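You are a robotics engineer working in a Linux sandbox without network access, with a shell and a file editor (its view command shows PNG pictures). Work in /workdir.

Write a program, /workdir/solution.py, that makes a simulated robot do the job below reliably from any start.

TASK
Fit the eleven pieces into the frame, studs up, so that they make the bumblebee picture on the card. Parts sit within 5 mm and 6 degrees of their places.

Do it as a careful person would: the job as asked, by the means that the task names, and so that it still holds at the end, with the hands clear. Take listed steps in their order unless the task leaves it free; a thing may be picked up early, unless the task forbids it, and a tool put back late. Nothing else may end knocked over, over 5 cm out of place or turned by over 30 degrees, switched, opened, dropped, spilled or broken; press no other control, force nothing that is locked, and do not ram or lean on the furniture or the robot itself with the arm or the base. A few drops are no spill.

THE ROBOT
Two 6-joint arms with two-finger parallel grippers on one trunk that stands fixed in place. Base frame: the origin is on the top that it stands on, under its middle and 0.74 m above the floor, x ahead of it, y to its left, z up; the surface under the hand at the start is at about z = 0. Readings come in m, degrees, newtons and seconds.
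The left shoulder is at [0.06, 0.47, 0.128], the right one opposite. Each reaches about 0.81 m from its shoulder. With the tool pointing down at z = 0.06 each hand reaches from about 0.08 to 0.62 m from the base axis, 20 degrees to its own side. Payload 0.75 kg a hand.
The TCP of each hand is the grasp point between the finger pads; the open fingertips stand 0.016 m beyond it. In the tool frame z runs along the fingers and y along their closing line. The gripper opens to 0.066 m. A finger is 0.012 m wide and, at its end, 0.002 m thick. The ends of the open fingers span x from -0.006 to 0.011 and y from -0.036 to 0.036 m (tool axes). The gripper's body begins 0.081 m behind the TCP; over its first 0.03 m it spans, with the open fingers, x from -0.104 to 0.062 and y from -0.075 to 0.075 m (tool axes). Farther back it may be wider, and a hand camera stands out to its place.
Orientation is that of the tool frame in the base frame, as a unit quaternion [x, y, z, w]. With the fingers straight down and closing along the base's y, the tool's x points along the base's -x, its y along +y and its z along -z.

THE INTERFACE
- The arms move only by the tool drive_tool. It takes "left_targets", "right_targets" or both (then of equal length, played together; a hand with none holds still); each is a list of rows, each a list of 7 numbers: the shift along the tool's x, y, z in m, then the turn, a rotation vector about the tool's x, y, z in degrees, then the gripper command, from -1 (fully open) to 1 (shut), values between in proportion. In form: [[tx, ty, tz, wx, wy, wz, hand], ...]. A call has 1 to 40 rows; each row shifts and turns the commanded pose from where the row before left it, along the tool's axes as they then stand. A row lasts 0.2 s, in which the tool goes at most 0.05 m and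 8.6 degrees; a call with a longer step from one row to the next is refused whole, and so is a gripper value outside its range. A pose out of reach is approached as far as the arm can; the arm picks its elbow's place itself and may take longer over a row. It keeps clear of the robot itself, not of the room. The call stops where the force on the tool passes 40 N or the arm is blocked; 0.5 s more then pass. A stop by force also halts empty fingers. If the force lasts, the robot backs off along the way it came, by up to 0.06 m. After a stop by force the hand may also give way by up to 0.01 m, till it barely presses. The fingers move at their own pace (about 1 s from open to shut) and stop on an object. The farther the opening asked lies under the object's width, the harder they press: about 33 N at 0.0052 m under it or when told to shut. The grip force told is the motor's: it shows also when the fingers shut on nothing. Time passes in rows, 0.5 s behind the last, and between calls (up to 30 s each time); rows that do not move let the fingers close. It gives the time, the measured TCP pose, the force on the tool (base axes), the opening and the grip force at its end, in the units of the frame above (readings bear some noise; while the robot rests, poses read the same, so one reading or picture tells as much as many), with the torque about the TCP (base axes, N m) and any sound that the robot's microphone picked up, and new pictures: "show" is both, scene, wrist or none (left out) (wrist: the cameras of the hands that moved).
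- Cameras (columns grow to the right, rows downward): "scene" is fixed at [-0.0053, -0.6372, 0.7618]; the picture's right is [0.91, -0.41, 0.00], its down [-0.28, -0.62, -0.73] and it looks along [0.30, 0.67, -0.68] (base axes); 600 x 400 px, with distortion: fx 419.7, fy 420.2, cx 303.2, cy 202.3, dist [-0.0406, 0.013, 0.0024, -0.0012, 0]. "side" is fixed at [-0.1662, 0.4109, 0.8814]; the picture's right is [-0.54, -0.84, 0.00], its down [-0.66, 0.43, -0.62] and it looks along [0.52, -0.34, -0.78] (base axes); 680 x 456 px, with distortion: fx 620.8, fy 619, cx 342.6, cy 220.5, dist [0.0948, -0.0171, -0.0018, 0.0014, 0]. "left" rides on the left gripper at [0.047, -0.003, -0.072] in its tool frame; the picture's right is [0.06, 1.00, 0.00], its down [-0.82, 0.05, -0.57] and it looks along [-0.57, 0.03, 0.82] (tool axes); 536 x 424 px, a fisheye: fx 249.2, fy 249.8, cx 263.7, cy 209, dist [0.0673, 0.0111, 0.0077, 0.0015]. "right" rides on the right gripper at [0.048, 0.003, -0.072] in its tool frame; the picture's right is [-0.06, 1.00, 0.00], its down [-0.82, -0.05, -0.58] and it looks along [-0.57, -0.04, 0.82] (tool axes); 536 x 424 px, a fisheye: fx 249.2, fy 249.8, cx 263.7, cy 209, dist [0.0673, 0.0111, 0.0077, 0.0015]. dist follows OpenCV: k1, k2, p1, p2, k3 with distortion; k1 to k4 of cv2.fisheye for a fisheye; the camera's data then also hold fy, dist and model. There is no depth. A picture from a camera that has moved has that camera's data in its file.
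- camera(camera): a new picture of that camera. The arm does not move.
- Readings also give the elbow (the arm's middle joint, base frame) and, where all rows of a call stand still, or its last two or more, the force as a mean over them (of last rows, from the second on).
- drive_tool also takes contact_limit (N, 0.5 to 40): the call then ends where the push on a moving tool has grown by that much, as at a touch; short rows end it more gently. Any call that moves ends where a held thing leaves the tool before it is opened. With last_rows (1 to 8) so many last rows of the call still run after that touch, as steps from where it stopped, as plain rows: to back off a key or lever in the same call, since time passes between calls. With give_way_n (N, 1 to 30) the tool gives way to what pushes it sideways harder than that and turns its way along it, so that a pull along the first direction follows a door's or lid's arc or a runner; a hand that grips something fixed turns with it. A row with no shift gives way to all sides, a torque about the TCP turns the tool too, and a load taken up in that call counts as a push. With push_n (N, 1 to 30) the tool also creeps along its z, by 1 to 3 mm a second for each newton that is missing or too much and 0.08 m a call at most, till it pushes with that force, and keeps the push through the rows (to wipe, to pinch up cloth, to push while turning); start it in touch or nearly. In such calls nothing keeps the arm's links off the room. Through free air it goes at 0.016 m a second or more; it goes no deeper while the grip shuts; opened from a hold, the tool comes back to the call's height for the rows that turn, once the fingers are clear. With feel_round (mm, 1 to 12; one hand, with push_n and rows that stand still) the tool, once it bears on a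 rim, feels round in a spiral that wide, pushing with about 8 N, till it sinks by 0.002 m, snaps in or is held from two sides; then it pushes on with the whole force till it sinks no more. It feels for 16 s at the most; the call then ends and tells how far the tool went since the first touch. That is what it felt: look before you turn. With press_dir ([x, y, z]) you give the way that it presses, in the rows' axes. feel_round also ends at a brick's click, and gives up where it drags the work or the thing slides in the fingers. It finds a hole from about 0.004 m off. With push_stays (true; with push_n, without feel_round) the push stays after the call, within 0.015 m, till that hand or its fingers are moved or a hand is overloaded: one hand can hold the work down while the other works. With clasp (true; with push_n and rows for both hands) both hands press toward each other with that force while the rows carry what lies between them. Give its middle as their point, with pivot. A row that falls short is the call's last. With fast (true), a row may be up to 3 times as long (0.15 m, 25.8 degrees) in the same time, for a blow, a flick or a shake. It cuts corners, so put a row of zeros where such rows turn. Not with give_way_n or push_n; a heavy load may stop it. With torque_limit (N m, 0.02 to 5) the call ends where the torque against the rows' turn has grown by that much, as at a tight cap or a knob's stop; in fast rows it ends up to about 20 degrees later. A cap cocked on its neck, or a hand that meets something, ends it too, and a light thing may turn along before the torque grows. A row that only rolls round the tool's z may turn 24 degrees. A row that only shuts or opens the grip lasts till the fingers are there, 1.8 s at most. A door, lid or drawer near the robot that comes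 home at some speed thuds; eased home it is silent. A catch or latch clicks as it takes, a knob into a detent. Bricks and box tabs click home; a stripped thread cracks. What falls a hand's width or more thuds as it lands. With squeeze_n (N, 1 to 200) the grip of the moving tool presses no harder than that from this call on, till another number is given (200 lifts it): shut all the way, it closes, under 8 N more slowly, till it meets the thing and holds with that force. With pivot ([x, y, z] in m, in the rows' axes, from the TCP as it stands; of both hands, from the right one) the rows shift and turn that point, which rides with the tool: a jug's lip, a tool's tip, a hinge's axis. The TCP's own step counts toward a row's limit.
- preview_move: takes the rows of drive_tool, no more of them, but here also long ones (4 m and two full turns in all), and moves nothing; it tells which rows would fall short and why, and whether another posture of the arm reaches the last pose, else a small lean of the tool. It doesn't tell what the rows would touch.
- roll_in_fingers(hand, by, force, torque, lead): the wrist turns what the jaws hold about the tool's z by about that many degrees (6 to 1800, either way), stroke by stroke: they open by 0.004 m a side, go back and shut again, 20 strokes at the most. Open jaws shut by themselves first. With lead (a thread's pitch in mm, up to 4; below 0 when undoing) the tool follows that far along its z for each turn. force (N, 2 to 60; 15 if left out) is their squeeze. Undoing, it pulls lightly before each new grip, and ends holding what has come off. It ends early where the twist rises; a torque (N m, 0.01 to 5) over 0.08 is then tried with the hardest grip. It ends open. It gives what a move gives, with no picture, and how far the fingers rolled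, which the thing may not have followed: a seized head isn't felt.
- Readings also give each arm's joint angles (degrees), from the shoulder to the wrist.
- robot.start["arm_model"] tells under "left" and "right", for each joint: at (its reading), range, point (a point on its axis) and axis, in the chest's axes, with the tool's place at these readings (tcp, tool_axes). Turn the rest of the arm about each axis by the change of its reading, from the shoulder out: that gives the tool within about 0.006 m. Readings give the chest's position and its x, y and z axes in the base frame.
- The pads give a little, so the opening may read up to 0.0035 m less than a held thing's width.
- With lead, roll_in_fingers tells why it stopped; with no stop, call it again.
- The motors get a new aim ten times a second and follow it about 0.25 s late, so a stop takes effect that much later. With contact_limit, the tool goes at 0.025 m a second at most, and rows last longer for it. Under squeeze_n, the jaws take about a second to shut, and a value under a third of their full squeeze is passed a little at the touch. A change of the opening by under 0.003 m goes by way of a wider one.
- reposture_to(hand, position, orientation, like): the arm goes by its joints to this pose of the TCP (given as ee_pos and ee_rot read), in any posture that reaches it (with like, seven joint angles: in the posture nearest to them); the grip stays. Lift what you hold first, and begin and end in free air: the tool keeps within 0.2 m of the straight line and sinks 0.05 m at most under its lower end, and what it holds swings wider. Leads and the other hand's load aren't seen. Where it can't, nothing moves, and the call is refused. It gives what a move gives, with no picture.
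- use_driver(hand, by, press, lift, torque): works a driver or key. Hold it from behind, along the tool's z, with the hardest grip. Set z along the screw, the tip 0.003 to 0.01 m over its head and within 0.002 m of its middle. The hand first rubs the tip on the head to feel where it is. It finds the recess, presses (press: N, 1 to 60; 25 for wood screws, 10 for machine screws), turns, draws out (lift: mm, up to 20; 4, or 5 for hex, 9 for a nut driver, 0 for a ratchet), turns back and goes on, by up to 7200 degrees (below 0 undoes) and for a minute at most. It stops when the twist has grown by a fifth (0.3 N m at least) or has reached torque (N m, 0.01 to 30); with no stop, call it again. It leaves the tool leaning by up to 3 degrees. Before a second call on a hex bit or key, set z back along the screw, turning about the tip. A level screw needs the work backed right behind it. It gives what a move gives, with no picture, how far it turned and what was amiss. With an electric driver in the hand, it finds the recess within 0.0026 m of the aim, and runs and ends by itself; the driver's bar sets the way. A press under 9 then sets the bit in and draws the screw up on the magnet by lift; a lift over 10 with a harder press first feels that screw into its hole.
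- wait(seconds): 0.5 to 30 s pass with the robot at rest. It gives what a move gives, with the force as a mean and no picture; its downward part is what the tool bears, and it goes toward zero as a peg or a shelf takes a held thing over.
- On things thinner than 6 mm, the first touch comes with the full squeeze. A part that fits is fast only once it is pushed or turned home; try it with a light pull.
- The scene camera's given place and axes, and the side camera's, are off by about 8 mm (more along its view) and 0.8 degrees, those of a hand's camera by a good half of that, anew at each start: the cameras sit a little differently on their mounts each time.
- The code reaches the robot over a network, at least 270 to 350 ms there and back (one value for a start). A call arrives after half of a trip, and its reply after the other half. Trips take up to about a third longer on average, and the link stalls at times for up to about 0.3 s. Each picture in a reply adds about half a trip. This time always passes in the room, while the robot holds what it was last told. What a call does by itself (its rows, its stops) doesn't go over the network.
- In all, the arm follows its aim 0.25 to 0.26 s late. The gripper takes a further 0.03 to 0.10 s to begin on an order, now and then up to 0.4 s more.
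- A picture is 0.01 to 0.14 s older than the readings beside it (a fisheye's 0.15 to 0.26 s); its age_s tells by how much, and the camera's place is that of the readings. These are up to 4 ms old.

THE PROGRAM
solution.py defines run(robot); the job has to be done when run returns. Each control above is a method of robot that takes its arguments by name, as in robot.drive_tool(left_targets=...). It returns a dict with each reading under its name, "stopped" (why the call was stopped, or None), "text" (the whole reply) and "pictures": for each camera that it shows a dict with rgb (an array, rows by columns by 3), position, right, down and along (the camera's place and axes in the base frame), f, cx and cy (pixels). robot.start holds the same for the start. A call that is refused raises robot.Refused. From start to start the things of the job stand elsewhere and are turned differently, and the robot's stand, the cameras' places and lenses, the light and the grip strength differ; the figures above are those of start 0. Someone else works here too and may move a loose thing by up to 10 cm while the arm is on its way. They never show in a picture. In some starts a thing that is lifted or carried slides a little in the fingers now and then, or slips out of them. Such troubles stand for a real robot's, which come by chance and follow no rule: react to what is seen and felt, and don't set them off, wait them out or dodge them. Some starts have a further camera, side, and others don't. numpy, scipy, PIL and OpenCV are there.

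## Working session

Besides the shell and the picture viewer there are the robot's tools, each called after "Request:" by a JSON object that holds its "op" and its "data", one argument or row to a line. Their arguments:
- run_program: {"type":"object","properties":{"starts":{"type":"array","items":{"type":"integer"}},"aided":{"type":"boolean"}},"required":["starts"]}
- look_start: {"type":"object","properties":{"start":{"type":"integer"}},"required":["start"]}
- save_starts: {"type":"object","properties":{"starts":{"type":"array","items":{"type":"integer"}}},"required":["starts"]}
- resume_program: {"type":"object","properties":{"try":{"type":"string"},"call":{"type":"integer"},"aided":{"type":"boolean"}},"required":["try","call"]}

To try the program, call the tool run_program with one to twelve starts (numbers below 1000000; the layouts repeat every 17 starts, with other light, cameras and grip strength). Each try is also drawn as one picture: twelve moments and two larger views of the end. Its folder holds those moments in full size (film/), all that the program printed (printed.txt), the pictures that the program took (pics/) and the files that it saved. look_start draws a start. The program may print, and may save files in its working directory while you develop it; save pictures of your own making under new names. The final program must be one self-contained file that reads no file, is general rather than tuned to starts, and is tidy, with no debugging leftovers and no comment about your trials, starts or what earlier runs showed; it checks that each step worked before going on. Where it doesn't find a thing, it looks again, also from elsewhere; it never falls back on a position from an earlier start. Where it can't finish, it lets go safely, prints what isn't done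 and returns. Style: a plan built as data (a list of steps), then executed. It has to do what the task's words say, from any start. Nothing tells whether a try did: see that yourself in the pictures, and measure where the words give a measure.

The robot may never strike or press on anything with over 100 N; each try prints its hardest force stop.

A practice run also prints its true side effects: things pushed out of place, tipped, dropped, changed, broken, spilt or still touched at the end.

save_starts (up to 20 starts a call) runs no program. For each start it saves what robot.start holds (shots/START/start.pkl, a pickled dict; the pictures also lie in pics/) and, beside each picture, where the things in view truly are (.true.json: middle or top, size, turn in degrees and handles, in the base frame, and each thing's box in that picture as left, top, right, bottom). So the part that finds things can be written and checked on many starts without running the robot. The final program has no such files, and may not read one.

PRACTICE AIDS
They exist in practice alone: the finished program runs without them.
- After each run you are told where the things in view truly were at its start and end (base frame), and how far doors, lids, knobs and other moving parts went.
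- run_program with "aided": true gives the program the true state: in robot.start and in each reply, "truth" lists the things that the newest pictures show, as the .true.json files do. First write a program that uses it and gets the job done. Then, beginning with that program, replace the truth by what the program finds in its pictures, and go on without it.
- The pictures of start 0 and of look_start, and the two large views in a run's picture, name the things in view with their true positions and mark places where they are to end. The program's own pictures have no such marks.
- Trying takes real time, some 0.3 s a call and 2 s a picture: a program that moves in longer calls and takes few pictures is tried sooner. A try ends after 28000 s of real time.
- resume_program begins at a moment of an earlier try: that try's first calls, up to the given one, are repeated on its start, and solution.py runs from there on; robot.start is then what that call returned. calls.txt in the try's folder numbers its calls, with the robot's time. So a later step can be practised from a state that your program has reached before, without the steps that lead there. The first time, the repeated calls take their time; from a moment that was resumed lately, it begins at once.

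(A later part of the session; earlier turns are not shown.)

```bash
cd /workdir && cat src/60_scene.py
```

```text
# ---------------------------------------------------------------- what lies where

JUST_FOUND = doubt(12, 4, 0.3, 5)
LYING = doubt(1.5, 1, 0.3, 1)
STANDING_STILL = doubt(0.2, 0.05, 0.03, 0.08)
IN_FRAME = doubt(0.6, 0.3, 0.4, 0.7)
HELD = doubt(1.5, 1.5, 2, 2)
ANYHOW = doubt(6, 6, 6, 6)
WIDE, NARROW = (14, 8, 4, 2, 0, 0), (4, 2, 0, 0)    # how far edges are looked for in each round, in pixels
FEET = (4, 19, 32)      # heights at which a piece may lie: on the table or board, in the frame, on other pieces
# Shares of a model's edges that must be met: as a rule, for a guessed attitude, and for a body that is unsure.
SHOWING, FAIRLY, PLAINLY = 0.62, 0.72, 0.8
FLAT, ASKEW = 1.5 * DEG, 8 * DEG    # a piece surely lies flat if it leans less, and surely not if it leans more
# How far a piece may lie from its home (shift, turn): to speak for the frame, while later pieces can still
# push it there, and in the end.
ROUGHLY, MEANWHILE, FINALLY = (12, 10 * DEG), (5.5, 5 * DEG), (4.3, 5 * DEG)
SHOVED = 115.0          # how far someone may move a thing
LEVEL = 3.5             # a piece is down when no part of its underside is higher than this above the frame's floor


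class Scene:
    def __init__(self):
        self.pieces = {letter: Body(PieceShape(letter), name=f"{name} piece") for letter, name in NAMES.items()}
        self.frame = Body(FrameShape(), name="frame")
        self.card, self.board = Body(CardShape(), name="card"), Body(BoardShape(), name="board")
        self.bodies = [self.frame, *self.pieces.values()]
        self.unsure = set(self.bodies)      # these must be seen before their poses count
        self.glimpses = {}                  # where something was seen that may be a missing piece

    def known(self):
        return [body for body in self.bodies if body.place is not None]

    def around(self, place, span):
        return [body for body in self.known() if apart(body.world(), place) < span + body.shape.radius]

    def held(self, arm):
        return [piece for piece in self.pieces.values() if piece.parent is arm.hand]

    def home(self, piece):
        return self.frame.place @ pose(piece.shape.home)

    def at_home(self, piece, limits):
        return piece.parent is self.frame and apart(piece.world(), self.home(piece)) < limits[0] \
            and abs(heading(piece.place)) < limits[1]

    def footprint(self, piece):
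        """How far the piece's underside stands out over the rim, and how high it gets above the frame's floor."""
        points = apply(inverse(self.frame.place) @ piece.world(), piece.shape.underside)
        return (np.abs(points[:, :2]) - INNER).max(), points[:, 2].max() - FLOOR

    def prepare(self, arm, picture):
        arm.expect(picture.read)
        picture.eye = arm.camera.world()
        for outline in finger_outline(picture.opening, FINGER_COVER, 4):
            picture.hide(apply(inverse(arm.camera.place), outline[:, :3]))
        picture.classify()

    def free(self, body, place, others):
        """Whether a piece at this pose leaves the room alone that other bodies fill."""
        if body is self.frame:
            return True
        inside = apply(place, np.insert(body.shape.studs, 2, BODY / 4, 1))
        return all(np.mean(other.shape.gap(apply(inverse(other.world()), inside)) < -1) < 0.15
                   for other in [*others, self.card] if other.place is not None)

    def candidates(self, overhead, body, feet):
        """The poses at which the colours in a picture suit a body best."""
        if body is self.frame:
            spots = spots_within((110, -260), (560, 260), 2)
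            tries = overhead.search(body.shape, spots, np.arange(0, 180, 3) * DEG, BOARD_TOP, 4)
            tries += [(score, place @ about(Z, np.pi)) for score, place in tries]
            if body.place is not None:
                spots = spots_within(body.place[:2, 3] - SHOVED, body.place[:2, 3] + SHOVED, 2)
                tries += overhead.search(body.shape, spots, heading(body.place) + np.arange(-9, 10, 3) * DEG, BOARD_TOP, 2)
        else:
            tries = [entry for foot in feet for entry in overhead.search(
                body.shape, overhead.colourful_spots(foot + BODY), np.arange(0, 360, 7.5) * DEG, foot, 3)]
        return [place for score, place in tries if score > max(0.25, 0.7 * max(entry[0] for entry in tries))]

    def bear_out(self, picture, body, place, scenery):
        """Fits a body from a guessed pose. Gives the pose and how well its edges bear it out, from 0 to 1."""
        trial, camera = Body(body.shape, place, ANYHOW), Body(None, picture.eye)
        riders = [Body(other.shape, other.place, parent=trial) for other in self.bodies if other.parent is body]
        around = [other for other in scenery if norm((other.world() - place)[:3, 3]) < other.shape.radius + 70]
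        bodies = [trial, *riders, *around]
        expected, met = fit(picture, camera, bodies, {trial: place}, (6, 4, 2, 0, 0))[:len(riders) + 1].sum(0)
        possible = self.free(body, trial.place, [other for other in scenery if other not in self.unsure])
        return trial.place, met / max(expected, 50) * (possible and not wrong_face(picture, camera, bodies, trial))

    def find_level(self, overhead, body, feet, scenery=()):
        """Searches a whole picture for a body that lies about level. Gives (merit, share, pose), the best first."""
        picture = overhead.pictures[0]
        found = [self.bear_out(picture, body, place, scenery) for place in self.candidates(overhead, body, feet)]
        found = [(picture.agreement(body.shape.marks, place) * share ** 2, share, place) for place, share in found]
        return sorted((entry for entry in found if entry[0] > self.least_merit(body, entry[2])), key=lambda entry: -entry[0])

    def least_merit(self, body, place):
        """The frame's corners all look alike, so more of it must show unless it lies about as before."""
        as_before = body.place is not None and turned(body.world(), place) < 15 * DEG and apart(body.world(), place) < SHOVED
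        return 0.46 if body is self.frame and not as_before else 0.3

    def find_held(self, picture, piece, scenery):
        """The best pose of a piece that has slid or swung between the fingertips, or None."""
        swings = piece.parent.world() @ about(Y, np.arange(-90, 91, 6) * DEG) @ piece.place
        guesses = [*self.candidates(Overhead([picture]), piece, [piece.world()[2, 3]]), *swings]
        place, share = max((self.bear_out(picture, piece, guess, scenery) for guess in guesses), key=lambda entry: entry[1])
        return place if share > FAIRLY else None

    def find(self, picture, body, scenery):
        """The best pose of a body in a picture, or None. A loose piece may have fallen into any attitude."""
        picture = picture.without([*scenery, self.card])
        if body.parent not in (None, self.frame):
            return self.find_held(picture, body, scenery)
        found = [entry[1:] for entry in self.find_level(Overhead([picture]), body, FEET, scenery)]
        if body is self.frame or found and found[0][0] > 0.9:
            return found[0][1] if found else None
        tumbling = Tumbling(picture, body.shape, [other for other in scenery if other not in self.unsure])
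        guesses = tumbling.search(picture.eye[:3, 3] if body.place is None else body.world()[:3, 3])
        guesses += [squared(guess) for guess in guesses[:4] if FLAT < askew(guess) < 3 * ASKEW]
        for place, share in (self.bear_out(picture, body, guess, scenery) for guess in guesses):
            in_view = picture.sees(picture.project(apply(inverse(picture.eye) @ place, body.shape.skin))).mean()
            if share * in_view > FAIRLY:
                found.append((share, place))
        if guesses:
            self.glimpses[body] = apply(guesses[0], body.shape.middle)
        found = [(tumbling.gain(place[None])[0] * (share + 0.06 * (askew(place) < ASKEW)) ** 2, place)
                 for share, place in found if tumbling.resting(place[None]) > 0.5]
        return max((entry for entry in found if entry[0] > 0), key=lambda entry: entry[0], default=(0, None))[1]

    def showing(self, picture, camera, counts):
        """The bodies whose edges were met, with their shares. Where little of the frame is to be seen,
        a piece that lies at its home stands in for it."""
        shares = {body: met / max(expected, 32) for body, (expected, met) in counts.items()}
        shares = {body: share for body, share in shares.items()
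                  if share > SHOWING and not wrong_face(picture, camera, list(counts), body)}
        witnesses = [share for body, share in shares.items() if body is self.frame or self.at_home(body, ROUGHLY)]
        if witnesses and self.frame in counts and counts[self.frame][1] > 0.45 * (counts[self.frame][0] - 40):
            shares[self.frame] = max(witnesses)
        return shares

    def match(self, arm, picture, bodies, reaches, starts=()):
        """Fits the hand and the bodies together, leaving out those that fail. Gives the ones that show, with their
        shares, and the ones that fail first, as those may hide others."""
        arm.expect(picture.read)
        failed, beliefs = [], {link: link.place for body in [arm.hand, *bodies] for link in body.chain()}
        while bodies:
            counts = fit(picture, arm.camera, bodies, beliefs, reaches, [s for s in starts if s[0] in bodies])
            showing = self.showing(picture, arm.camera, dict(zip(bodies, counts)))
            bad = [body for body, count in zip(bodies, counts) if count[0] >= 32 and body not in showing]
            if showing and not bad:
                arm.correct(picture.read)
                picture.eye = arm.camera.world()
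                return {body: showing[body] for body in self.bodies if body in showing}, failed
            for body in beliefs:
                body.place = beliefs[body]
            failed = failed or bad
            bodies = [body for body in bodies if bad and body not in bad]
        return {}, failed

    def observe(self, arm, wanted=()):
        """Takes a picture and brings the map up to date. What is wanted, or is gone from its place by the
        hand, is searched for. Gives the bodies that show."""
        picture = arm.photograph()
        self.prepare(arm, picture)
        near = self.around(arm.hand.place, 110 + arm.hand.place[2, 3])
        seen, failed = self.match(arm, picture, near, WIDE)
        sought = {*wanted} | {*failed} & {*self.around(arm.hand.place, 50)}
        self.unsure -= {body for body, share in seen.items() if share > PLAINLY}
        self.unsure |= set(failed)
        starts = {}
        for body in self.bodies:
            if (body in self.unsure or body not in seen) and body in sought and body.parent not in starts:
                place = self.find(picture, body, [other for other in near if body not in other.chain()])
                if place is not None:
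                    if body.place is None or body.parent is not arm.hand and turned(body.world(), place) > ASKEW:
                        self.enter(body, place)
                    starts[body] = inverse(body.parent.world()) @ place if body.parent else place
        if starts:
            seen = self.match(arm, picture, list(dict.fromkeys([*near, *starts])), NARROW, starts.items())[0]
        seen = [body for body in seen if body not in self.unsure or body in (*wanted, *starts)]
        for body in seen:
            self.unsure.discard(body)
            if body is self.frame:
                body.doubt = STANDING_STILL
            elif body.parent is not arm.hand:
                in_frame = self.frame.place is not None and max(self.footprint(body)) < LEVEL and slant(body.world()) < 1
                body.attach(*((self.frame, IN_FRAME) if in_frame else (None, LYING if askew(body.world()) < FLAT else HELD)))
        return seen

    def enter(self, body, place):
        """Puts a body on the map anew."""
        self.unsure.add(body)
        if body is self.frame:
            body.place, body.doubt = flat(*place[:2, 3], BOARD_TOP, heading(place)), JUST_FOUND * [1, 1, 0.02, 0.1, 0.1, 1]
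        elif askew(place) < ASKEW:
            body.parent, body.place, body.doubt = None, squared(place), JUST_FOUND
        else:
            body.parent, body.place, body.doubt = None, place, ANYHOW

    def sightings(self, shots):
        """What pictures from high up show, as far as they agree: (merit, body, arm, readings, pose from the hand)."""
        found = []
        for arm, picture in shots:
            self.prepare(arm, picture)
            overhead = Overhead([picture])
            found += [(merit, place, body, arm, picture) for body in self.bodies
                      for merit, _, place in self.find_level(overhead, body, FEET[:1])[:1]]
        found.sort(key=lambda entry: -entry[0])
        best = {body: place for _, place, body, *_ in found[::-1]}
        for merit, place, body, arm, picture in found:
            if apart(place, best[body]) < 90 and abs(wrap(heading(place) - heading(best[body]))) < 20 * DEG:
                yield merit, body, arm, picture.read, arm.camera.place @ inverse(picture.eye) @ place

    def survey(self, arms, shots):
        """Maps everything from pictures taken high up, and learns how both arms differ from their readings."""
        sightings = list(self.sightings(shots))
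        if not sightings:
            raise Trouble("neither the frame nor a piece can be seen")
        merits, bodies, seers, reads, from_hand = map(np.array, zip(*sightings))
        same = (bodies[:, None] == bodies) * merits ** 4
        same /= same.sum(1, keepdims=True)

        def placed(errors):
            tips = [arm.forward(reads + error) for arm, error in zip(arms, errors.reshape(-1, 6))]
            places = np.where((seers == arms[0])[:, None, None], *tips) @ from_hand
            means = np.einsum("ab,bij->aij", same, places)
            feet = np.where(bodies == self.frame, BOARD_TOP, np.clip(means[:, 2, 3], 0, BOARD_TOP))
            return pose(np.c_[means[:, :2, 3], feet]) @ about(Z, heading(means)), places

        def misfit(errors):
            misses = between(*placed(errors)) / doubt(3, 3, 2, 1) * merits[:, None]
            usual = [np.linalg.cholesky(np.linalg.inv(arm.covariance)).T @ error
                     for arm, error in zip(arms, errors.reshape(-1, 6))]
            return np.r_[misses.ravel(), np.ravel(usual)]

        errors = least_squares(misfit, np.zeros(6 * len(arms)), loss="soft_l1", x_scale=DEG).x
        for arm, error in zip(arms, errors.reshape(-1, 6)):
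            arm.error, arm.covariance = error, arm.covariance / 30
        for arm, picture in shots:
            picture.eye = arm.forward(picture.read + arm.error) @ arm.camera.place
        overhead = Overhead([picture for _, picture in shots])
        for body, low, high, stride, spread in ((self.board, (130, -150), (480, 150), 2, 20),
                                                (self.card, (300, -200), (700, 200), 1, 30)):
            yaws = np.arange(-90 - spread, -90 + spread, 1.5) * DEG
            body.place = overhead.search(body.shape, spots_within(low, high, stride), yaws, 0)[0][1]
        for body, place in zip(bodies, placed(errors)[0]):
            if body.place is None and self.free(body, place, self.known()):
                self.enter(body, place)
                self.unsure.discard(body)
```

```bash
cd /workdir && cat src/70_plan.py
```

```text
# ---------------------------------------------------------------- choosing grasps and ways

GRASP_DEPTH = 5.0
PICK_ROOM, TIGHT_ROOM = 9.0, 4.0        # how far each finger stands off the piece, as a rule and at the least
NEARLY_SHUT = 2.0                       # the opening for nudging
LOOKOUT = 60.0                          # fingertips above the grasp, for looking and travelling
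TALLEST = 36.0                          # nothing that lies flat reaches higher
LONGEST = 578.0                         # from shoulder to wrist
JOINT_LOW, JOINT_HIGH = np.array([[-165, -90, 30, -110, 22, -166], [165, 66, 165, 110, 120, 166]]) * DEG
SETTING_DOWN = 5.0                      # the cost of a stop on the way, where the piece is gripped anew
STEEP = 30 * DEG                        # a piece that leans more is set right before it is taken home
FINGER_CORNERS = np.array([(x, y, -z) for z in (0, 4, 8, 16, 28) for x in (-5 - 0.36 * z, 0, 5 + 0.17 * z)
                           for y in (0.1 * z, 1.3 + 0.53 * z)])
BODY_CORNERS = np.array([*itertools.product((-107, -25, 59), (-75, 0, 75), (-97, -128))], float)
GRIPPER_CORNERS = np.r_[BODY_CORNERS, [(0, -45, -30), (0, 45, -30), (-50, 0, -215), (50, 0, -215), (0, -50, -215), (0, 50, -215)]]


class Grip(NamedTuple):
    arm: Arm
    grasp: np.ndarray           # the hand's pose in the piece's axes
    width: float
    opening: float
    rest: np.ndarray | None     # where the piece is set down if it does not go straight home


def finger_points(tips, openings):
    right = FINGER_CORNERS + np.multiply.outer(openings, Y / 2)[..., None, :]
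    return apply(tips, np.concatenate([right, right * [1, -1, 1]], -2))


def spans(shape):
    """Where the fingers can span a piece from side to side: the pose of an upright hand at half height, and the width."""
    for axis in (0, 1):
        lines = np.pad(np.moveaxis(shape.cells, axis, 1), ((0, 1), (1, 1))).astype(int)
        runs = [set(zip(np.flatnonzero(np.diff(line) > 0), np.flatnonzero(np.diff(line) < 0))) for line in lines]
        for k, (start, end) in ((k, run) for k, line in enumerate(runs) for run in line if run[1] - run[0] <= 2):
            for along, flip in itertools.product((k + 0.5, k + 1) if (start, end) in runs[k + 1] else (k + 0.5,), (0, np.pi)):
                spot = np.array([(start + end) / 2, along])[::1 - 2 * axis] * CELL - shape.half
                yield flat(*spot, BODY / 2, flip + (1 - axis) * np.pi / 2) @ DOWN, (end - start) * CELL - 2 * INSET


def lever_cost(shape, grasp):
    """Grows with the piece's pull to turn between the fingertips."""
    return (norm(apply(inverse(grasp), np.r_[shape.studs.mean(0), BODY / 2])[::2]) / 16) ** 2


def top_grasps(shape):
    """The ways to pinch a piece at its top: the hand's pose in the piece's axes, the width, and how awkward it is."""
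    for (span, width), tilt in itertools.product(spans(shape), range(-30, 31, 10)):
        for lean in (0, -12, 12) if width < CELL else (0,):
            cost = lever_cost(shape, span) + (tilt / 24) ** 2 + (min(tilt, 0) / 24) ** 2 + abs(lean) / 2
            yield raised(span, BODY / 2 - GRASP_DEPTH) @ about(X, lean * DEG) @ about(Y, tilt * DEG), width, cost


def all_grasps(shape):
    """The same for pinches from any direction, across the piece's width or across its thickness."""
    faces = [(flat(*(cell + 0.5) * CELL - shape.half, (BODY + STUD) / 2, 0) @ about(X, side * DEG), BODY + STUD)
             for cell in np.argwhere(shape.cells) for side in (-90, 90)]
    for (span, width), angle, depth in itertools.product([*spans(shape), *faces], np.arange(0, 360, 15) * DEG, (7, 3.5)):
        thickness = CELL if width == BODY + STUD else BODY
        to_edge = 1 / max(abs(np.sin(angle)) / (CELL - 2 * INSET), abs(np.cos(angle)) / thickness) / 2
        grasp = span @ about(Y, angle) @ pose((depth - to_edge) * Z)
        if shape.gap(finger_points(grasp, width + 2 * TIGHT_ROOM)).min() > 1:
            between_fingers = -apply(inverse(grasp), shape.corners)[:, 2].min()
            yield grasp, width, lever_cost(shape, grasp) / 2 + (between_fingers / 20) ** 2 + 3 * (depth < GRASP_DEPTH)


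def landings(shape, grasp, width):
    """The poses nearest to studs up in which a piece so held can lay an edge on the plane z = 0 with the hand
    clear of it, and their costs. Let go in one of them, it falls flat or at least on to its side."""
    slants = np.arange(0, 181, 5) * DEG
    turns = about(max(X, Y, -X, -Y, key=np.cross(Z, grasp[:3, 2]).dot), slants)
    pivots = shape.corners[apply(turns, shape.corners)[..., 2].argmin(1)]
    places = pose(pivots * [1, 1, 0]) @ turns @ pose(-pivots)
    fingers = finger_points(places @ grasp, width + 3 * TIGHT_ROOM)[..., 2].min(1)
    body = apply(places @ grasp, BODY_CORNERS)[..., 2].min(1)
    chosen = np.flatnonzero((fingers > 1) & (body + BOARD_TOP > TALLEST + 2))[:10:3]
    return places[chosen], slants[chosen] / (10 * DEG) + (slants[chosen] / (25 * DEG)) ** 2


def lifted(tip, height):
    """A hand's pose drawn up between its fingers, so that they brush nothing that lies between them."""
    up = Z - tip[:3, 1] * tip[2, 1]
    return pose(up * height / max(up[2], 0.4)) @ tip


def within_reach(arm, tips):
    """The same poses, drawn toward the shoulder as far as the arm's length demands."""
    wrist = (tips @ inverse(HAND) - arm.shoulder)[..., :3, 3]
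    excess = 1 - np.sqrt(LONGEST ** 2 - wrist[..., 2:] ** 2) / norm(wrist[..., :2])[..., None]
    return pose(-wrist * [1, 1, 0] * np.maximum(excess, 0)) @ tips


class Planner:
    def __init__(self, scene, arms):
        self.scene, self.arms = scene, arms

    def clearance(self, tips):
        """How far the gripper keeps from the card, the mast and the arms' feet."""
        points = apply(tips, GRIPPER_CORNERS)
        gaps = [norm(points[..., :2]) - 55] + [norm((points - arm.shoulder[:3, 3])[..., :2]) - 90 for arm in self.arms]
        if self.scene.card.place is not None:
            gaps.append(self.scene.card.shape.gap(apply(inverse(self.scene.card.place), points)))
        return np.min(gaps, (0, -1))

    def allowed(self, arm, tips):
        joints = arm.solve(tips) - arm.error
        return ((joints > JOINT_LOW) & (joints < JOINT_HIGH)).all(-1) & (apply(tips, BODY_CORNERS)[..., 2] > TALLEST).all(-1)

    def can_look(self, arm, tip):
        tip = within_reach(arm, tip)
        return self.allowed(arm, tip) and self.clearance(tip) > 15

    def headroom(self, arm, tips):
        """How far above travelling height the hand is at these poses, with all that it holds."""
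        feet = [piece.shape.foot(tips @ piece.place) for piece in self.scene.held(arm)]
        return np.min([tips[..., 2, 3] - BODY + GRASP_DEPTH, *feet], 0) - BOARD_TOP - LOOKOUT

    def strain(self, arm, tips):
        """The cost of working at each of these poses; infinite where the arm cannot."""
        stretch = arm.stretch(raised(tips, 15))
        costs = np.where(stretch < LONGEST, np.maximum((stretch - 500) / 50, 0) ** 2, np.inf)
        near, above = tips[stretch < LONGEST], within_reach(arm, raised(tips[stretch < LONGEST], LOOKOUT))
        if len(near):
            room = np.minimum(self.clearance(near), self.clearance(above))
            fine = self.allowed(arm, near) & self.allowed(arm, above) & (room > 0)
            costs[stretch < LONGEST] += np.where(fine, np.maximum((30 - room) / 8, 0) ** 2, np.inf)
        return costs

    def gap(self, points, piece):
        """How far points keep from the frame and all other pieces, studs included."""
        gaps = np.full(points.shape[:-1], 50.0)
        for body in self.scene.known():
            near = norm(points - apply(body.world(), body.shape.middle)) < body.shape.radius + 15
            if body is not piece and near.any():
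                local = apply(inverse(body.world()), points[near]) - STUD * Z
                gaps[near] = np.minimum(gaps[near], body.shape.gap(local))
        return gaps

    def finger_gap(self, piece, tips, openings):
        return self.gap(finger_points(tips, openings), piece).min(-1)

    def release_height(self, piece, tips, widths):
        """How far above these poses the fingers must stay to open without meeting anything."""
        lifts = np.arange(0, 14.1, 0.5)
        heights = np.full(len(tips), lifts[-1])
        for lift in lifts[::-1]:
            gaps = [self.finger_gap(piece, raised(tips, lift), widths + room) for room in (0, 2 * TIGHT_ROOM)]
            heights[np.minimum(*gaps) > 1.2] = lift
        return heights

    def room_to_lie(self, piece, places):
        return self.gap(apply(places, piece.shape.underside[::3]) + 14 * Z, piece).min(-1)

    def rests(self, piece):
        """Poses where the piece could be set down, level and clear of everything."""
        spots = spots_within((90, -250), (430, 250), 10)
        places = (pose(np.insert(spots, 2, 0, 1))[:, None] @ about(Z, np.arange(0, 360, 30) * DEG)).reshape(-1, 4, 4)
        outline = apply(places, piece.shape.underside[::3])
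        beyond = (np.abs(apply(inverse(self.scene.board.place), outline)[..., :2]) - BOARD).max(-1)
        on_board = beyond.max(1) < -BOARD_RIM - 8
        clear = (self.room_to_lie(piece, places) > 14) & (norm(outline[..., :2]).min(1) > 75)
        return (pose(np.outer(on_board, BOARD_TOP * Z)) @ places)[clear & (on_board | (beyond.min(1) > 8))]

    def nearest_rest(self, arm, piece, grasp, width):
        """The cost of setting the piece down from this grasp, as nearly studs up as can be, and the pose for it."""
        places, slanting = landings(piece.shape, grasp, width)
        rests = self.rests(piece)[:, None] @ places
        costs = self.strain(arm, rests @ grasp) + slanting + apart(rests, piece.world()) / 100
        costs += np.maximum(15 - self.finger_gap(piece, rests @ grasp, width + 3 * TIGHT_ROOM), 0) / 3
        return (costs.min(), rests.reshape(-1, 4, 4)[costs.argmin()]) if costs.size else (np.inf, None)

    def picking(self, piece, grasps, widths, costs, shunned):
        """The cost of picking the piece up, for each arm and grasp, and the opening to come with."""
        tips, openings = piece.world() @ grasps, widths + 2 * np.array([[PICK_ROOM], [TIGHT_ROOM]])
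        gaps = np.array([self.finger_gap(piece, tips, opening) for opening in openings])
        aground = finger_points(tips, openings[0])[..., 2].min(-1) < piece.shape.foot(piece.world()) + 2
        crowding = np.where((gaps > 0.5) & ~aground, np.maximum(3 - gaps, 0), np.inf) + [[0], [5]]
        costs = costs + crowding.min(0)
        for grasp in shunned:
            costs += 1.5 * (norm((grasps - grasp)[:, :3, 3]) < 4) * (grasps[:, :3, 0] @ grasp[:3, 0] > 0.7)
        return np.array([costs + self.strain(arm, tips) for arm in self.arms]), np.choose(crowding.argmin(0), openings)

    def choose_righting(self, piece, shunned):
        """The best grip for laying a fallen piece down studs up, or nearer to that; None if there is none."""
        grasps, widths, costs = map(np.array, zip(*all_grasps(piece.shape)))
        leaning = np.arcsin(np.abs((piece.world() @ grasps)[:, 2, 1]))
        first, openings = self.picking(piece, grasps, widths, costs + (leaning / (20 * DEG)) ** 2, shunned)
        hopeful = sorted((first[arm, k] + landings(piece.shape, grasps[k], widths[k])[1].min(initial=np.inf), arm, k)
                         for arm, k in np.argwhere(np.isfinite(first)))
        best = np.inf, None
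        for least, arm, k in hopeful[:12]:
            if least < best[0]:
                cost, rest = self.nearest_rest(self.arms[arm], piece, grasps[k], widths[k])
                if first[arm, k] + cost < best[0]:
                    best = first[arm, k] + cost, Grip(self.arms[arm], grasps[k], widths[k], openings[k], rest)
        return best[1]

    def choose_grip(self, piece, shunned):
        """The best grip, or None. It takes the piece home if it serves well at both ends, else to a rest on the way."""
        grasps, widths, costs = map(np.array, zip(*top_grasps(piece.shape)))
        first, openings = self.picking(piece, grasps, widths, costs, shunned)
        home = self.scene.home(piece)
        fitting = costs + self.release_height(piece, home @ grasps, widths) / 6 + 50 * (np.abs(grasps[:, 2, 1]) > 0.1)
        last = np.array([fitting + 2 * self.strain(arm, home @ grasps) for arm in self.arms])
        totals, rests = (first + last - costs)[None], []
        if totals.min() > first.min() + last.min() + SETTING_DOWN:
            rests = self.rests(piece)
            stopping = np.stack([self.strain(arm, rests[:, None] @ grasps) for arm in self.arms], 1)
            onward = (stopping + last).min((1, 2)) + SETTING_DOWN
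            totals = np.r_[totals, first + stopping + onward[:, None, None]]
        if not np.isfinite(totals.min()):
            return None
        stop, arm, k = np.unravel_index(totals.argmin(), totals.shape)
        return Grip(self.arms[arm], grasps[k], widths[k], openings[k], [None, *rests][stop])

    def choose_nudge(self, piece):
        """An arm, a pose beside the piece for its shut fingers, and the stroke that shoves the piece toward home."""
        place, home, options = piece.world(), self.scene.home(piece), []
        for (edge, inward), arm in itertools.product(piece.shape.sides(), self.arms):
            spot, bearing = apply(place, edge), np.arctan2(*(place[:2, :3] @ inward)[::-1])
            course, outward = about(Z, bearing)[:3, 0], (spot - arm.shoulder[:3, 3]) * [1, 1, 0]
            gain = min((apply(home, edge) - spot) @ course, 25)
            if gain > 1:
                depths, tilts, flips = np.mgrid[3:14:2, 0:31:15, -90:91:180].reshape(3, -1)
                turns = about(np.cross(outward, Z) / norm(outward), tilts * DEG) @ about(Z, bearing + flips * DEG) @ DOWN
                starts, stroke = pose(spot - 14 * course - np.outer(depths, Z)) @ turns, (gain + 11.5) * course
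                gaps = [self.finger_gap(piece, pose(share * stroke) @ starts, NEARLY_SHUT) for share in (0, 0.5, 1)]
                own = piece.shape.gap(apply(inverse(place), finger_points(starts, NEARLY_SHUT))).min(1)
                costs = self.strain(arm, starts) + tilts / 15 + np.abs(depths - 6) / 4 - gain
                costs[(np.min(gaps, 0) < 1.2) | (own < 1.5)] = np.inf
                options.append((costs.min(), arm, starts[costs.argmin()], stroke))
        cost, *nudge = min(options, key=lambda option: option[0], default=(np.inf,))
        if not np.isfinite(cost):
            raise Trouble(f"no hand can grip or nudge the {piece.name} where it lies")
        return nudge

    def route(self, arm, goal):
        """Poses from the hand's place to the goal, swinging about the shoulder and drawn in where that is safer."""
        ends = np.array([arm.to_polar(arm.tip()), arm.to_polar(goal)])
        rolls = np.array([arm.read[5], arm.solve(goal)[5]])
        ends[:, 5] = rolls + wrap(ends[:, 5] - rolls)
        best = None
        for radius in (700, 520, 450, 380, 300):
            inner = np.minimum(ends, [np.inf, radius, np.inf, np.inf, np.inf, np.inf])
            corners, polar = [ends[0], *inner, ends[1]], [ends[0]]
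            for a, b in zip(corners, corners[1:]):
                pace = [32 / max(a[1], b[1]), 32, 32, 6 * DEG, 6 * DEG, 7 * DEG]
                polar += list(np.linspace(a, b, int(np.ceil(np.abs((b - a) / pace).max())) + 1)[1:])
            tips = arm.from_polar(np.array(polar))
            tips = within_reach(arm, pose(np.outer(np.maximum(-15 - self.headroom(arm, tips), 0), Z)) @ tips)
            room = np.minimum(self.clearance(tips), 30) - 100 * ~self.allowed(arm, tips)
            shortfall = np.maximum(min(room[0], room[-1]) - 4 - room, 0).sum()
            if best is None or shortfall < best[0]:
                best = shortfall, tips
        return best[1][1:]

    def entry(self, piece, home):
        """The pose beside its home at which a piece sinks past its neighbours with most room."""
        shifts = np.insert(np.mgrid[-9:9.1:0.33, -9:9.1:0.33].reshape(2, -1).T, 2, 0, 1)
        outline = np.r_[piece.shape.underside, piece.shape.corners * [1, 1, 0]] + (RIM + STUD - FLOOR + 4) * Z
        room = self.gap(apply(home, outline + shifts[:, None]), piece).min(1)
        best = (np.minimum(room, 3.5) - 0.05 * norm(shifts)).argmax()
        return home @ pose(shifts[best]), room[best]
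```

```bash
cd /workdir && cat src/80_job.py; cat tracer.py
```

```text
# ---------------------------------------------------------------- doing the job

# Fingertips for looking over the table (x, y toward the arm's own side, z) and the hand's tilt in degrees.
SURVEY_VIEWS = [(170, 300, 270, -12), (290, 280, 270, 2), (410, 320, 240, 14), (300, 90, 220, 12)]
FURTHER_VIEWS = [(520, 330, 170, 20), (430, 110, 170, 22), (170, 90, 200, 0), (110, 250, 170, -15), (330, 480, 220, 0)]
CLOSE_VIEWS = [(0, 5), (115, 18), (-115, 18), (0, 25)]      # the hand's spin and tilt over a spot, in degrees
PARKED = (260, 450, 200, 0)
# Tolerances of a move: sideways, height, tilt and yaw.
ROUGH = np.array([2.0, 2.0, 1.5 * DEG, 1.5 * DEG])
GRIPPING = np.array([1.2, 0.8, 1.2 * DEG, 1.2 * DEG])
FITTING = np.array([0.7, 1.2, 0.8 * DEG, 0.5 * DEG])
# Heights of a piece's underside over the frame's floor: above the other pieces, and between them but above the rim.
HOVER, SLIDE = BODY + STUD + 4, 12.5
OFF_THE_RIM = 1.2
ATTEMPTS, PATIENCE = 12, 30     # steps for one piece, and failed steps in all


def view_pose(arm, x, y, z, tilt_deg):
    return pose((x, np.copysign(y, arm.shoulder[1, 3]), z), (0, -tilt_deg * DEG, 0)) @ DOWN


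def succeeds(action, *arguments):
    try:
        action(*arguments)
    except Trouble as trouble:
        print(f"Trouble: {trouble}.")
        return False
    return True


class Job:
    def __init__(self, robot):
        self.arms = [Arm(robot, side) for side in ("right", "left")]
        self.scene = Scene()
        self.planner = Planner(self.scene, self.arms)
        self.parked = set()
        self.attempts = {}      # left for each piece whose turn has come
        self.patience = PATIENCE
        self.shunned = {piece: [] for piece in self.scene.pieces.values()}

    # ---- moving and looking

    def rise(self, arm):
        """Up to travelling height, the first bit with care."""
        if self.planner.headroom(arm, arm.tip()) < -25:
            arm.reach(within_reach(arm, lifted(arm.tip(), 20)), ROUGH, tries=1)
        height = -self.planner.headroom(arm, arm.tip())
        if height > 8:
            arm.follow(within_reach(arm, raised(arm.tip(), height))[None])

    def move(self, arm, goal, opening):
        self.rise(arm)
        arm.opening = opening
        arm.follow(self.planner.route(arm, within_reach(arm, goal)))

    def park(self, arm):
        if arm not in self.parked:
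            self.move(arm, view_pose(arm, *PARKED), WIDEST)
            self.parked.add(arm)

    def travel(self, arm, goal, opening):
        for other in self.arms:
            if other is not arm:
                self.park(other)
        self.parked.discard(arm)
        self.move(arm, goal, opening)

    def look(self, arm, *wanted):
        seen = self.scene.observe(arm, wanted)
        for body in wanted:
            if body not in seen:
                raise Trouble(f"the {body.name} does not show")

    def close_views(self, spot):
        """Arms and poses that look at a spot from several sides."""
        for spin, tilt in CLOSE_VIEWS:
            options = []
            for arm in self.arms:
                bearing = arm.to_polar(pose(spot))[0]
                tip = flat(*spot[:2], 25, bearing + spin * DEG) @ about(Y, -tilt * DEG) @ pose(100 * Z) @ DOWN
                detour = norm((within_reach(arm, tip) - tip)[:3, 3])
                if detour < 150 and self.planner.can_look(arm, tip):
                    options.append((detour + 40 * (arm in self.parked), arm, tip))
            if options:
                yield min(options, key=lambda option: option[0])[1:]

    def locate(self, body):
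        """Looks for a body where it was last, then from farther off, and closer wherever it may have been glimpsed."""
        views = [(arm, view_pose(arm, *view)) for arm in self.arms for view in SURVEY_VIEWS + FURTHER_VIEWS]
        views, spots = [view for view in views if self.planner.can_look(*view)], []
        if body.place is not None:
            spots = [apply(body.world(), body.shape.middle)]
            views = [*self.close_views(spots[0]), *sorted(views, key=lambda view: norm(view[1][:2, 3] - spots[0][:2]))]
        while views:
            arm, tip = views.pop(0)
            self.travel(arm, tip, WIDEST)
            if body in self.scene.observe(arm, [body]):
                return True
            glimpse = self.scene.glimpses.pop(body, None)
            if glimpse is not None and len(spots) < 4 and all(norm((glimpse - spot)[:2]) > 30 for spot in spots):
                spots.append(glimpse)
                views[:0] = self.close_views(glimpse)
        return False

    def look_again(self, arm, piece, planned):
        """Makes sure that the piece still lies about where a plan has it."""
        self.look(arm, piece)
        if norm(between(planned, piece.world())[:3]) > 15 or turned(planned, piece.world()) > 12 * DEG:
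            raise Trouble(f"the {piece.name} is not where it was seen before")

    # ---- handling one piece

    def pick(self, piece, grip):
        arm, planned = grip.arm, piece.world()
        self.travel(arm, raised(planned @ grip.grasp, LOOKOUT), grip.opening)
        for height, tolerances, tries in ((15, ROUGH, 2), (0, GRIPPING, 4)):
            self.look_again(arm, piece, planned)
            tip = piece.world() @ grip.grasp
            if self.planner.finger_gap(piece, tip, grip.opening) < -0.5:
                raise Trouble(f"the fingers have no room beside the {piece.name}")
            arm.reach(lifted(tip, height), tolerances, tries=tries)
        arm.grip(0)
        if not grip.width - 6 < arm.width < grip.width + 3:
            raise Trouble(f"the fingers missed the {piece.name}")
        piece.attach(arm.hand, HELD)
        self.rise(arm)
        self.check_hold(piece, grip)

    def check_hold(self, piece, grip, *others):
        self.look(grip.arm, piece, *others)
        if turned(grip.grasp, inverse(piece.place)) > 15 * DEG:
            raise Trouble(f"the {piece.name} has turned in the fingers")

    def watch(self, piece, grip):
        """Looks at the held piece and the frame. Neither may have moved far."""
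        frame, before = self.scene.frame, self.scene.frame.place
        self.check_hold(piece, grip, frame)
        if apart(frame.place, before) > 15:
            raise Trouble("the frame has moved")

    def steer(self, piece, grip, goal, tolerances):
        """Brings the held piece to a pose in the frame's axes, checking by eye."""
        frame = self.scene.frame
        for _ in range(3):
            grip.arm.reach(frame.place @ goal, tolerances, piece.place)
            self.watch(piece, grip)
            if np.all(np.abs(between(frame.place @ goal, piece.world())) < 1.4 * np.repeat(tolerances, [2, 1, 2, 1])):
                return

    def insert(self, piece, grip):
        """Sinks the piece beside its neighbours, slides it up to them and lowers it as far as the fingers allow."""
        arm, scene, frame, shape = grip.arm, self.scene, self.scene.frame, piece.shape
        at_rim = np.sign(shape.home[:2]) * (np.abs(shape.home[:2]) + shape.half > INNER - 2)
        aim = pose(shape.home - np.r_[OFF_THE_RIM * at_rim, 0])
        for _ in range(3):
            above = raised(frame.place @ aim @ inverse(piece.place), LOOKOUT)
            self.travel(arm, above, 0)
            self.check_hold(piece, grip, frame)
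            if apart(frame.place @ aim @ inverse(piece.place), above) < 20:
                break
        for _ in range(4):
            entry, room = self.planner.entry(piece, frame.place @ aim)
            entry = inverse(frame.place) @ entry
            self.steer(piece, grip, raised(entry, HOVER), FITTING * [np.clip(room / 2.5, 0.5, 1.5), 1, 1, 1])
            arm.reach(frame.place @ raised(entry, SLIDE), ROUGH * [1, 0.7, 1, 1], piece.place, 2)
            if room < 2 or scene.footprint(piece)[1] > BODY - 1:
                self.watch(piece, grip)
                if scene.footprint(piece)[1] > BODY - 1:
                    continue
            self.steer(piece, grip, raised(aim, SLIDE), FITTING)
            if scene.footprint(piece)[0] > -0.3:
                continue
            tip = frame.place @ aim @ inverse(piece.place)
            level = min(max(self.planner.release_height(piece, tip[None], grip.width)[0], 1), SLIDE)
            if level < SLIDE - 3:
                arm.reach(frame.place @ raised(aim, level), ROUGH, piece.place, 2)
            if scene.footprint(piece)[1] < level + 4:
                return self.release(arm, piece, scene.home(piece)[2, 3])
        raise Trouble(f"the {piece.name} does not go in")

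    def set_down(self, piece, arm, rest=None):
        if rest is None:
            cost, rest = self.planner.nearest_rest(arm, piece, inverse(piece.place), arm.width)
            if not np.isfinite(cost):
                raise Trouble(f"there is no room to set the {piece.name} down")
        self.travel(arm, raised(rest @ inverse(piece.place), LOOKOUT), 0)
        self.scene.observe(arm)
        if self.planner.room_to_lie(piece, rest) < 3:
            raise Trouble(f"something is in the way of the {piece.name}")
        for height in (10, 1 if slant(rest) < STEEP else -1.5):     # on an edge it must not drop at all
            arm.reach(raised(rest, height), ROUGH, piece.place, 2)
        self.release(arm, piece, piece.shape.foot(rest))

    def release(self, arm, piece, foot):
        """Opens the fingers and lifts them clear. The piece is taken to lie below where it hung, at the height of foot."""
        if piece.parent is arm.hand:
            place = piece.world()
            piece.parent, piece.place, piece.doubt = None, flat(*place[:2, 3], foot, heading(place)), LYING
        self.scene.unsure.add(piece)
        if arm.opening == 0:
            arm.grip(arm.width + 2 * TIGHT_ROOM + 1)
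        tip = arm.tip()
        if abs(tip[2, 1]) > 0.5:    # one finger lies under the piece, and would tip it over if it rose at once
            arm.reach(pose(tip[:3, 2] * [-24, -24, 0]) @ tip, ROUGH, tries=1)
        self.rise(arm)

    def give_up(self, piece, grip):
        """Frees the hand: a piece that it still holds is set down in a clear spot."""
        arm = grip.arm
        if arm.holds():
            succeeds(arm.grip, 0)
        for _ in range(3):
            if piece.parent is arm.hand and arm.holds():
                succeeds(self.set_down, piece, arm)
        self.release(arm, piece, BOARD_TOP)

    def carry(self, piece, grip):
        """Takes the piece one stage on: home, or to a rest where it can be gripped better."""
        try:
            self.pick(piece, grip)
            if grip.rest is None:
                self.insert(piece, grip)
            else:
                self.set_down(piece, grip.arm, grip.rest)
        except Trouble:
            self.shunned[piece].append(grip.grasp)
            self.give_up(piece, grip)
            raise
        self.scene.observe(grip.arm, [piece])

    def nudge(self, piece):
        arm, start, stroke = self.planner.choose_nudge(piece)
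        planned = piece.world()
        self.travel(arm, raised(start, LOOKOUT), WIDEST)
        self.look_again(arm, piece, planned)
        start = pose((piece.world() - planned)[:3, 3]) @ start
        self.scene.unsure.add(piece)
        arm.grip(NEARLY_SHUT)
        for tip in (raised(start, 15), start, pose(stroke) @ start, pose(0.7 * stroke) @ start):
            arm.reach(tip, GRIPPING, tries=2)
        self.rise(arm)

    def advance(self, piece, limits):
        """Looks for the piece if need be, and does the next thing that brings it nearer to its home."""
        for body in (piece, self.scene.frame):
            if body in self.scene.unsure and not self.locate(body):
                self.attempts[piece] //= 4
                raise Trouble(f"the {body.name} is nowhere to be seen")
        if self.seated(piece, limits):
            return
        leaning, shunned = slant(piece.world()), self.shunned[piece]
        grip = self.planner.choose_grip(piece, shunned) if leaning < STEEP else None
        if grip is None and leaning > ASKEW:
            grip = self.planner.choose_righting(piece, shunned)
            shunned += [grip.grasp] if grip else []
        if grip:
            self.carry(piece, grip)
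        else:
            self.nudge(piece)

    def seated(self, piece, limits):
        return piece not in self.scene.unsure and self.scene.at_home(piece, limits)

    def settle(self, limits):
        """Works on the pieces whose turn has come, the topmost first, till all are seated or given up."""
        scene = self.scene
        while self.patience and (wrong := [piece for piece, left in self.attempts.items()
                                           if left and not self.seated(piece, limits)]):
            piece = max(wrong, key=lambda piece: np.inf if piece in scene.unsure else piece.world()[2, 3])
            self.attempts[piece] -= 1
            if not succeeds(self.advance, piece, limits):
                self.patience -= 1
                scene.unsure |= {piece, scene.frame}

    # ---- the steps of the plan

    def wake(self):
        for arm in self.arms:
            succeeds(arm.take_command)

    def survey(self):
        """Looks over the table with both hands, finds how their cameras sit, and maps what lies there."""
        shots = []
        for arm in self.arms:
            pictures = []
            for views in (SURVEY_VIEWS, FURTHER_VIEWS[2:]):
                for view in views:
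                    self.travel(arm, view_pose(arm, *view), WIDEST)
                    pictures.append(arm.photograph())
                mount, quality = fit_mount(pictures, arm.camera.place)
                if quality > 0.7:
                    break
            else:
                raise Trouble(f"the {arm.side} camera does not show its fingers")
            arm.camera.place = mount
            shots += [(arm, picture) for picture in pictures]
        self.scene.survey(self.arms, shots)

    def find_missing(self):
        for body in self.scene.bodies:
            if body.place is None:
                self.locate(body)
        if self.scene.frame.place is None:
            raise Trouble("there is no frame to fill")

    def fit_in(self, letter):
        self.attempts[self.scene.pieces[letter]] = ATTEMPTS
        self.settle(MEANWHILE)

    def inspect(self):
        """Looks at every piece once more and puts right what is not in its place."""
        self.scene.unsure |= set(self.attempts)
        self.attempts = dict.fromkeys(self.attempts, ATTEMPTS // 3)
        self.settle(FINALLY)

    def clear_away(self):
        for arm in self.arms:
            if not succeeds(self.park, arm):
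                succeeds(self.park, arm)

    def report(self):
        wrong = [piece.name for piece in self.scene.pieces.values() if not self.seated(piece, FINALLY)]
        print(f"Not done: not seen in place: {', '.join(wrong)}." if wrong else "All eleven pieces lie in their places.")


# In this order every piece can be slid up to its neighbours from a free side.
PLAN = [(Job.wake,), (Job.survey,), (Job.find_missing,), *((Job.fit_in, letter) for letter in "NPOBMTGLSCH"),
        (Job.inspect,)]


def run(robot):
    job = Job(robot)
    for step, *arguments in PLAN:
        if not any(succeeds(step, job, *arguments) for _ in range(2)):
            break
    job.clear_away()
    job.report()
"""development wrapper: runs src with logging and optional staged drops"""
from dev import *
import dev, traceback, os
CAP=1900; REAL=3600; T0=time.time(); LOG=[]; TR={}; STATE={'t':0}; FAULTS={}
def K(b): return LET.get(b.name[:-6],'F')
def say(*a): print('%6.1f'%STATE['t'],*a,file=STATE['out'],flush=True)
_call=Arm.call
def call(a,control,**k):
    r=_call(a,control,**k); STATE['t']=r.get('time',STATE['t']); STATE['reply']=r
    if r.get('sound'): say('    sound',r['sound'])
    if STATE['t']>CAP or time.time()-T0>REAL: say('CAP'); raise KeyboardInterrupt
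    return r
Arm.call=call
_photo=Arm.photograph
def photograph(a):
    p=_photo(a); r=STATE['reply']; STATE['picture']=p; p.counts={}
    p.truth=truth_places(r.get('truth') or []); TR.update(p.truth); STATE['n']=STATE.get('n',0)+1
    S=STATE['job'].scene
    LOG.append(dict(tag='pic',n=STATE['n'],side=a.side,pic=p.data,read=p.read,width=a.width,truth=p.truth,raw=r.get('truth'),error=a.error,cov=a.covariance,last=a.last_seen,mount=a.camera.place,card=S.card.place,board=S.board.place,unsure=[K(b) for b in S.unsure],
        bodies={K(b):(b.place,b.doubt,'hand' if b.parent is a.hand else 'F' if b.parent is S.frame else None) for b in S.bodies}))
    return p
Arm.photograph=photograph
_fit=dev.fit
def fit_(picture,camera,bodies,*a):
    c=_fit(picture,camera,bodies,*a)
    if camera.parent: picture.counts=dict(zip(bodies,c))
    return c
dev.fit=fit_
_obs=Scene.observe
def observe(S,a,wanted=()):
    t=time.time(); e0=a.tip(); LOG_n=len(LOG); seen=_obs(S,a,wanted); p=STATE['picture']; LOG[LOG_n]['wanted']=[K(b) for b in wanted]
    txt=' '.join('%s%s%d/%d'%(K(b),'' if b in seen else '!',c[1],c[0]) for b,c in p.counts.items() if c[0]>0)
    extra=''
    for b in wanted:
        if b is not S.frame and b in seen and S.frame.place is not None:
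            off=between(S.home(b),b.world()); off[3:]/=DEG
            if norm(off[:2])<40:
                extra+=' off %s'%off.round(1)
                if K(b) in p.truth and 'F' in TR: o=between(TR['F']@pose(b.shape.home),p.truth[K(b)]); extra+=' true %s'%np.r_[o[:3],o[5]/DEG].round(1)
            if b.parent is a.hand and 'grasp' in STATE: o=between(STATE['grasp'],inverse(b.place)); o[3:]/=DEG; extra+=' held %s'%o.round(1)
        tr=[r for r in STATE['reply'].get('truth') or [] if r['name'].startswith(b.name[:-6]+' mos')]
        tr=(np.array(tr[0]['centre'])*1e3,tr[0].get('tilt',0)) if tr else None
        if b not in seen: extra+=' MISSING %s'%K(b)+(' true %s tilt %d'%tr if tr else '')+(' glimpse %s'%S.glimpses[b].round(0) if b in S.glimpses else '')
        elif b.parent is not a.hand and b is not S.frame and (slant(b.world())>ASKEW or tr and tr[1]>8):
            extra+=' FALLEN %s at %s slant %.0f'%(K(b),apply(b.world(),b.shape.middle).round(0),slant(b.world())/DEG)+(' true %s tilt %d'%tr if tr else '')
    say('  look#%d'%STATE['n'],a.side[0],txt,'hand moved %s'%(a.tip()-e0)[:3,3].round(1),extra,'%.1fs'%(time.time()-t))
    try:
        os.makedirs('ov',exist_ok=True); cv2.imwrite('ov/%03d.jpg'%STATE['n'],overlay(p,a.camera,[b for b in S.known() if b in p.counts or b in wanted],1.2,text='#%d '%STATE['n']+txt))
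    except Exception as e: say('overlay',e)
    return seen
Scene.observe=observe
_shift=Arm.shift_joints
def shift(a,change,**k):
    b,c0=a.read,a.command; d=_shift(a,change,**k); STATE['shifts']=STATE.get('shifts',0)+1
    LOG.append(dict(tag='shift',side=a.side,before=b,c0=c0,change=change,after=a.read,c1=a.command,force=STATE['reply'][a.side+'_contact_force'],width=a.width)); return d
Arm.shift_joints=shift
_reach=Arm.reach
def reach(a,goal,tol,rider=np.eye(4),tries=4):
    n=STATE.get('shifts',0); _reach(a,goal,tol,rider,tries); o=between(pose(goal[:3,3]),a.tip()@rider@inverse(goal)@pose(goal[:3,3])); o[3:]/=DEG
    say('    reach z%.0f: %d steps, miss %s'%(goal[2,3],STATE.get('shifts',0)-n,o.round(1)))
Arm.reach=reach
_choose=Planner.choose_grip
def choose(P,piece,shunned):
    G=_choose(P,piece,shunned)
    if G is None: say('NOGRIP',K(piece),show(piece.world()).round(0)); return G
    g=STATE['grasp']=G.grasp; STATE['piece']=piece; tip=(piece.world()@g)[None]
    say('PLAN',K(piece),G.arm.side,'w%d'%G.width,'at',g[:2,3],'tilt %.0f lean %.0f'%(np.arcsin(g[2,0])/DEG,np.arcsin(g[2,1])/DEG),'cost %.1f'%P.strain(G.arm,tip)[0],'open %d card %.0f from'%(G.opening,P.clearance(tip)[0]),show(piece.world()).round(0),'home' if G.rest is None else show(G.rest))
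    return G
Planner.choose_grip=choose
_cr=Planner.choose_righting
def cr(P,piece,shunned):
    t=time.time(); G=_cr(P,piece,shunned)
    if G is None: say('NORIGHTING',K(piece),show(piece.world()).round(0)); return G
    STATE['grasp']=G.grasp; STATE['piece']=piece; tip=piece.world()@G.grasp; end=G.rest@G.grasp
    say('RIGHT',K(piece),G.arm.side,'w%.0f open %.0f at %s hand slant %.0f lean %.0f z %.0f from %s | rest %s hand slant %.0f lean %.0f z %.0f'%(G.width,G.opening,G.grasp[:3,3].round(0),180-slant(tip)/DEG,np.arcsin(tip[2,1])/DEG,tip[2,3],show(piece.world()).round(0),show(G.rest).round(0),180-slant(end)/DEG,np.arcsin(end[2,1])/DEG,end[2,3]),'%.1fs'%(time.time()-t))
    return G
Planner.choose_righting=cr
_cn=Planner.choose_nudge
def cn(P,piece):
    arm,start,stroke=_cn(P,piece); say('NUDGE',K(piece),arm.side,'start in piece',(inverse(piece.world())@start)[:3,3].round(1),'slant %.0f'%show(start)[4],'stroke',stroke.round(1)); return arm,start,stroke
Planner.choose_nudge=cn
_entry=Planner.entry
def entry(P,piece,home):
    e,room=_entry(P,piece,home); say('    entry',between(home,e)[:2].round(1),'room %.1f'%room); return e,room
Planner.entry=entry
_grip=Arm.grip
def grip(a,o): _grip(a,o); say('    grip %.0f -> %.1f'%(o,a.width),STATE['reply'].get(a.side+'_gripper_force'))
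Arm.grip=grip
def tinit(s,m): Exception.__init__(s,m); say('TROUBLE',m)
Trouble.__init__=tinit
_J=Job.__init__
def jinit(j,robot): _J(j,robot); STATE['job']=j
Job.__init__=jinit
_insp=Job.inspect
def inspect(j): say('INSPECT'); _insp(j)
# ---- staged drops: FAULTS[letter] = ('route', share) | ('at', dx, dy, z, yaw)
def let_fall(a,commands=None):
    a.opening=min(a.width+5,WIDEST); a.drive(commands if commands is not None else [a.command]*3); a.opening=0.001; a.drive([a.command]); a.opening=0
    raise Trouble('staged drop')
_follow=Arm.follow
def follow(a,tips):
    p=STATE.get('piece'); f=p and p.parent is a.hand and len(tips)>3 and FAULTS.get(K(p))
    if f and f[0]=='route':
        del FAULTS[K(p)]; C=[g-a.friction.lag(g,0) for g in a.solve(tips)-a.error]; n=max(1,min(len(C)-2,int(f[1]*len(C))))
        a.drive(C[:n]); let_fall(a,C[n:n+3])
    _follow(a,tips)
Arm.follow=follow
_steer=Job.steer
def steer(j,p,g,goal,tol):
    f=FAULTS.get(K(p)); a=g.arm
    if f and f[0]=='at':
        del FAULTS[K(p)]; _steer(j,p,g,pose(p.shape.home)@flat(f[1],f[2],max(f[3],HOVER),f[4]*DEG),ROUGH)
        if f[3]<HOVER: a.reach(j.scene.home(p)@flat(f[1],f[2],f[3],f[4]*DEG),ROUGH,p.place,2)
        let_fall(a)
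    _steer(j,p,g,goal,tol)
_insert=Job.insert
def insert(j,p,g):
    f=FAULTS.get(K(p)); a=g.arm
    if f and f[0]=='shove':
        del FAULTS[K(p)]; j.scene.frame.place=pose((f[1],f[2],0))@j.scene.frame.place; say('SHOVE',f)
    if f and f[0]=='tumble':
        # ('tumble', share of the way home, tilt, spin, height)
        del FAULTS[K(p)]; goal=j.scene.home(p)@g.grasp; spot=(a.tip()*(1-f[1])+goal*f[1])[:3,3]
        bearing=a.to_polar(pose(spot))[0]
        for tilt in range(f[2],0,-10):
            tip=flat(spot[0],spot[1],f[4],bearing)@about(Y,-tilt*DEG)@DOWN@about(Z,f[3]*DEG)
            if j.planner.can_look(a,tip): j.travel(a,tip,0); say('TUMBLE',K(p),tilt,show(p.world()).round(0)); let_fall(a)
    _insert(j,p,g)
Job.insert=insert
Job.steer=steer
def main(robot,plan=None,faults=None):
    STATE['out']=open('trace.txt','w'); LOG.append(dict(tag='start',start=robot.start))
    if plan is not None: PLAN[:]=plan
    PLAN[:]=[(inspect,) if s[0] is _insp else s for s in PLAN]
    if faults: FAULTS.update(faults(int(os.getcwd().split('start')[-1]))); say('FAULTS',FAULTS)
    try: dev.run(robot)
    except BaseException: traceback.print_exc(file=sys.stdout)
    finally:
        pickle.dump(LOG,open('log.pkl','wb')); j=STATE['job']; S=j.scene
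        print('t=%.0f'%STATE['t'],'pics',STATE.get('n'))
        say('END',*['%s%s'%(k,np.r_[between(pose(p.shape.home),p.place)[:3],heading(p.place)/DEG].round(1)) for k,p in S.pieces.items() if p.parent is S.frame])
```

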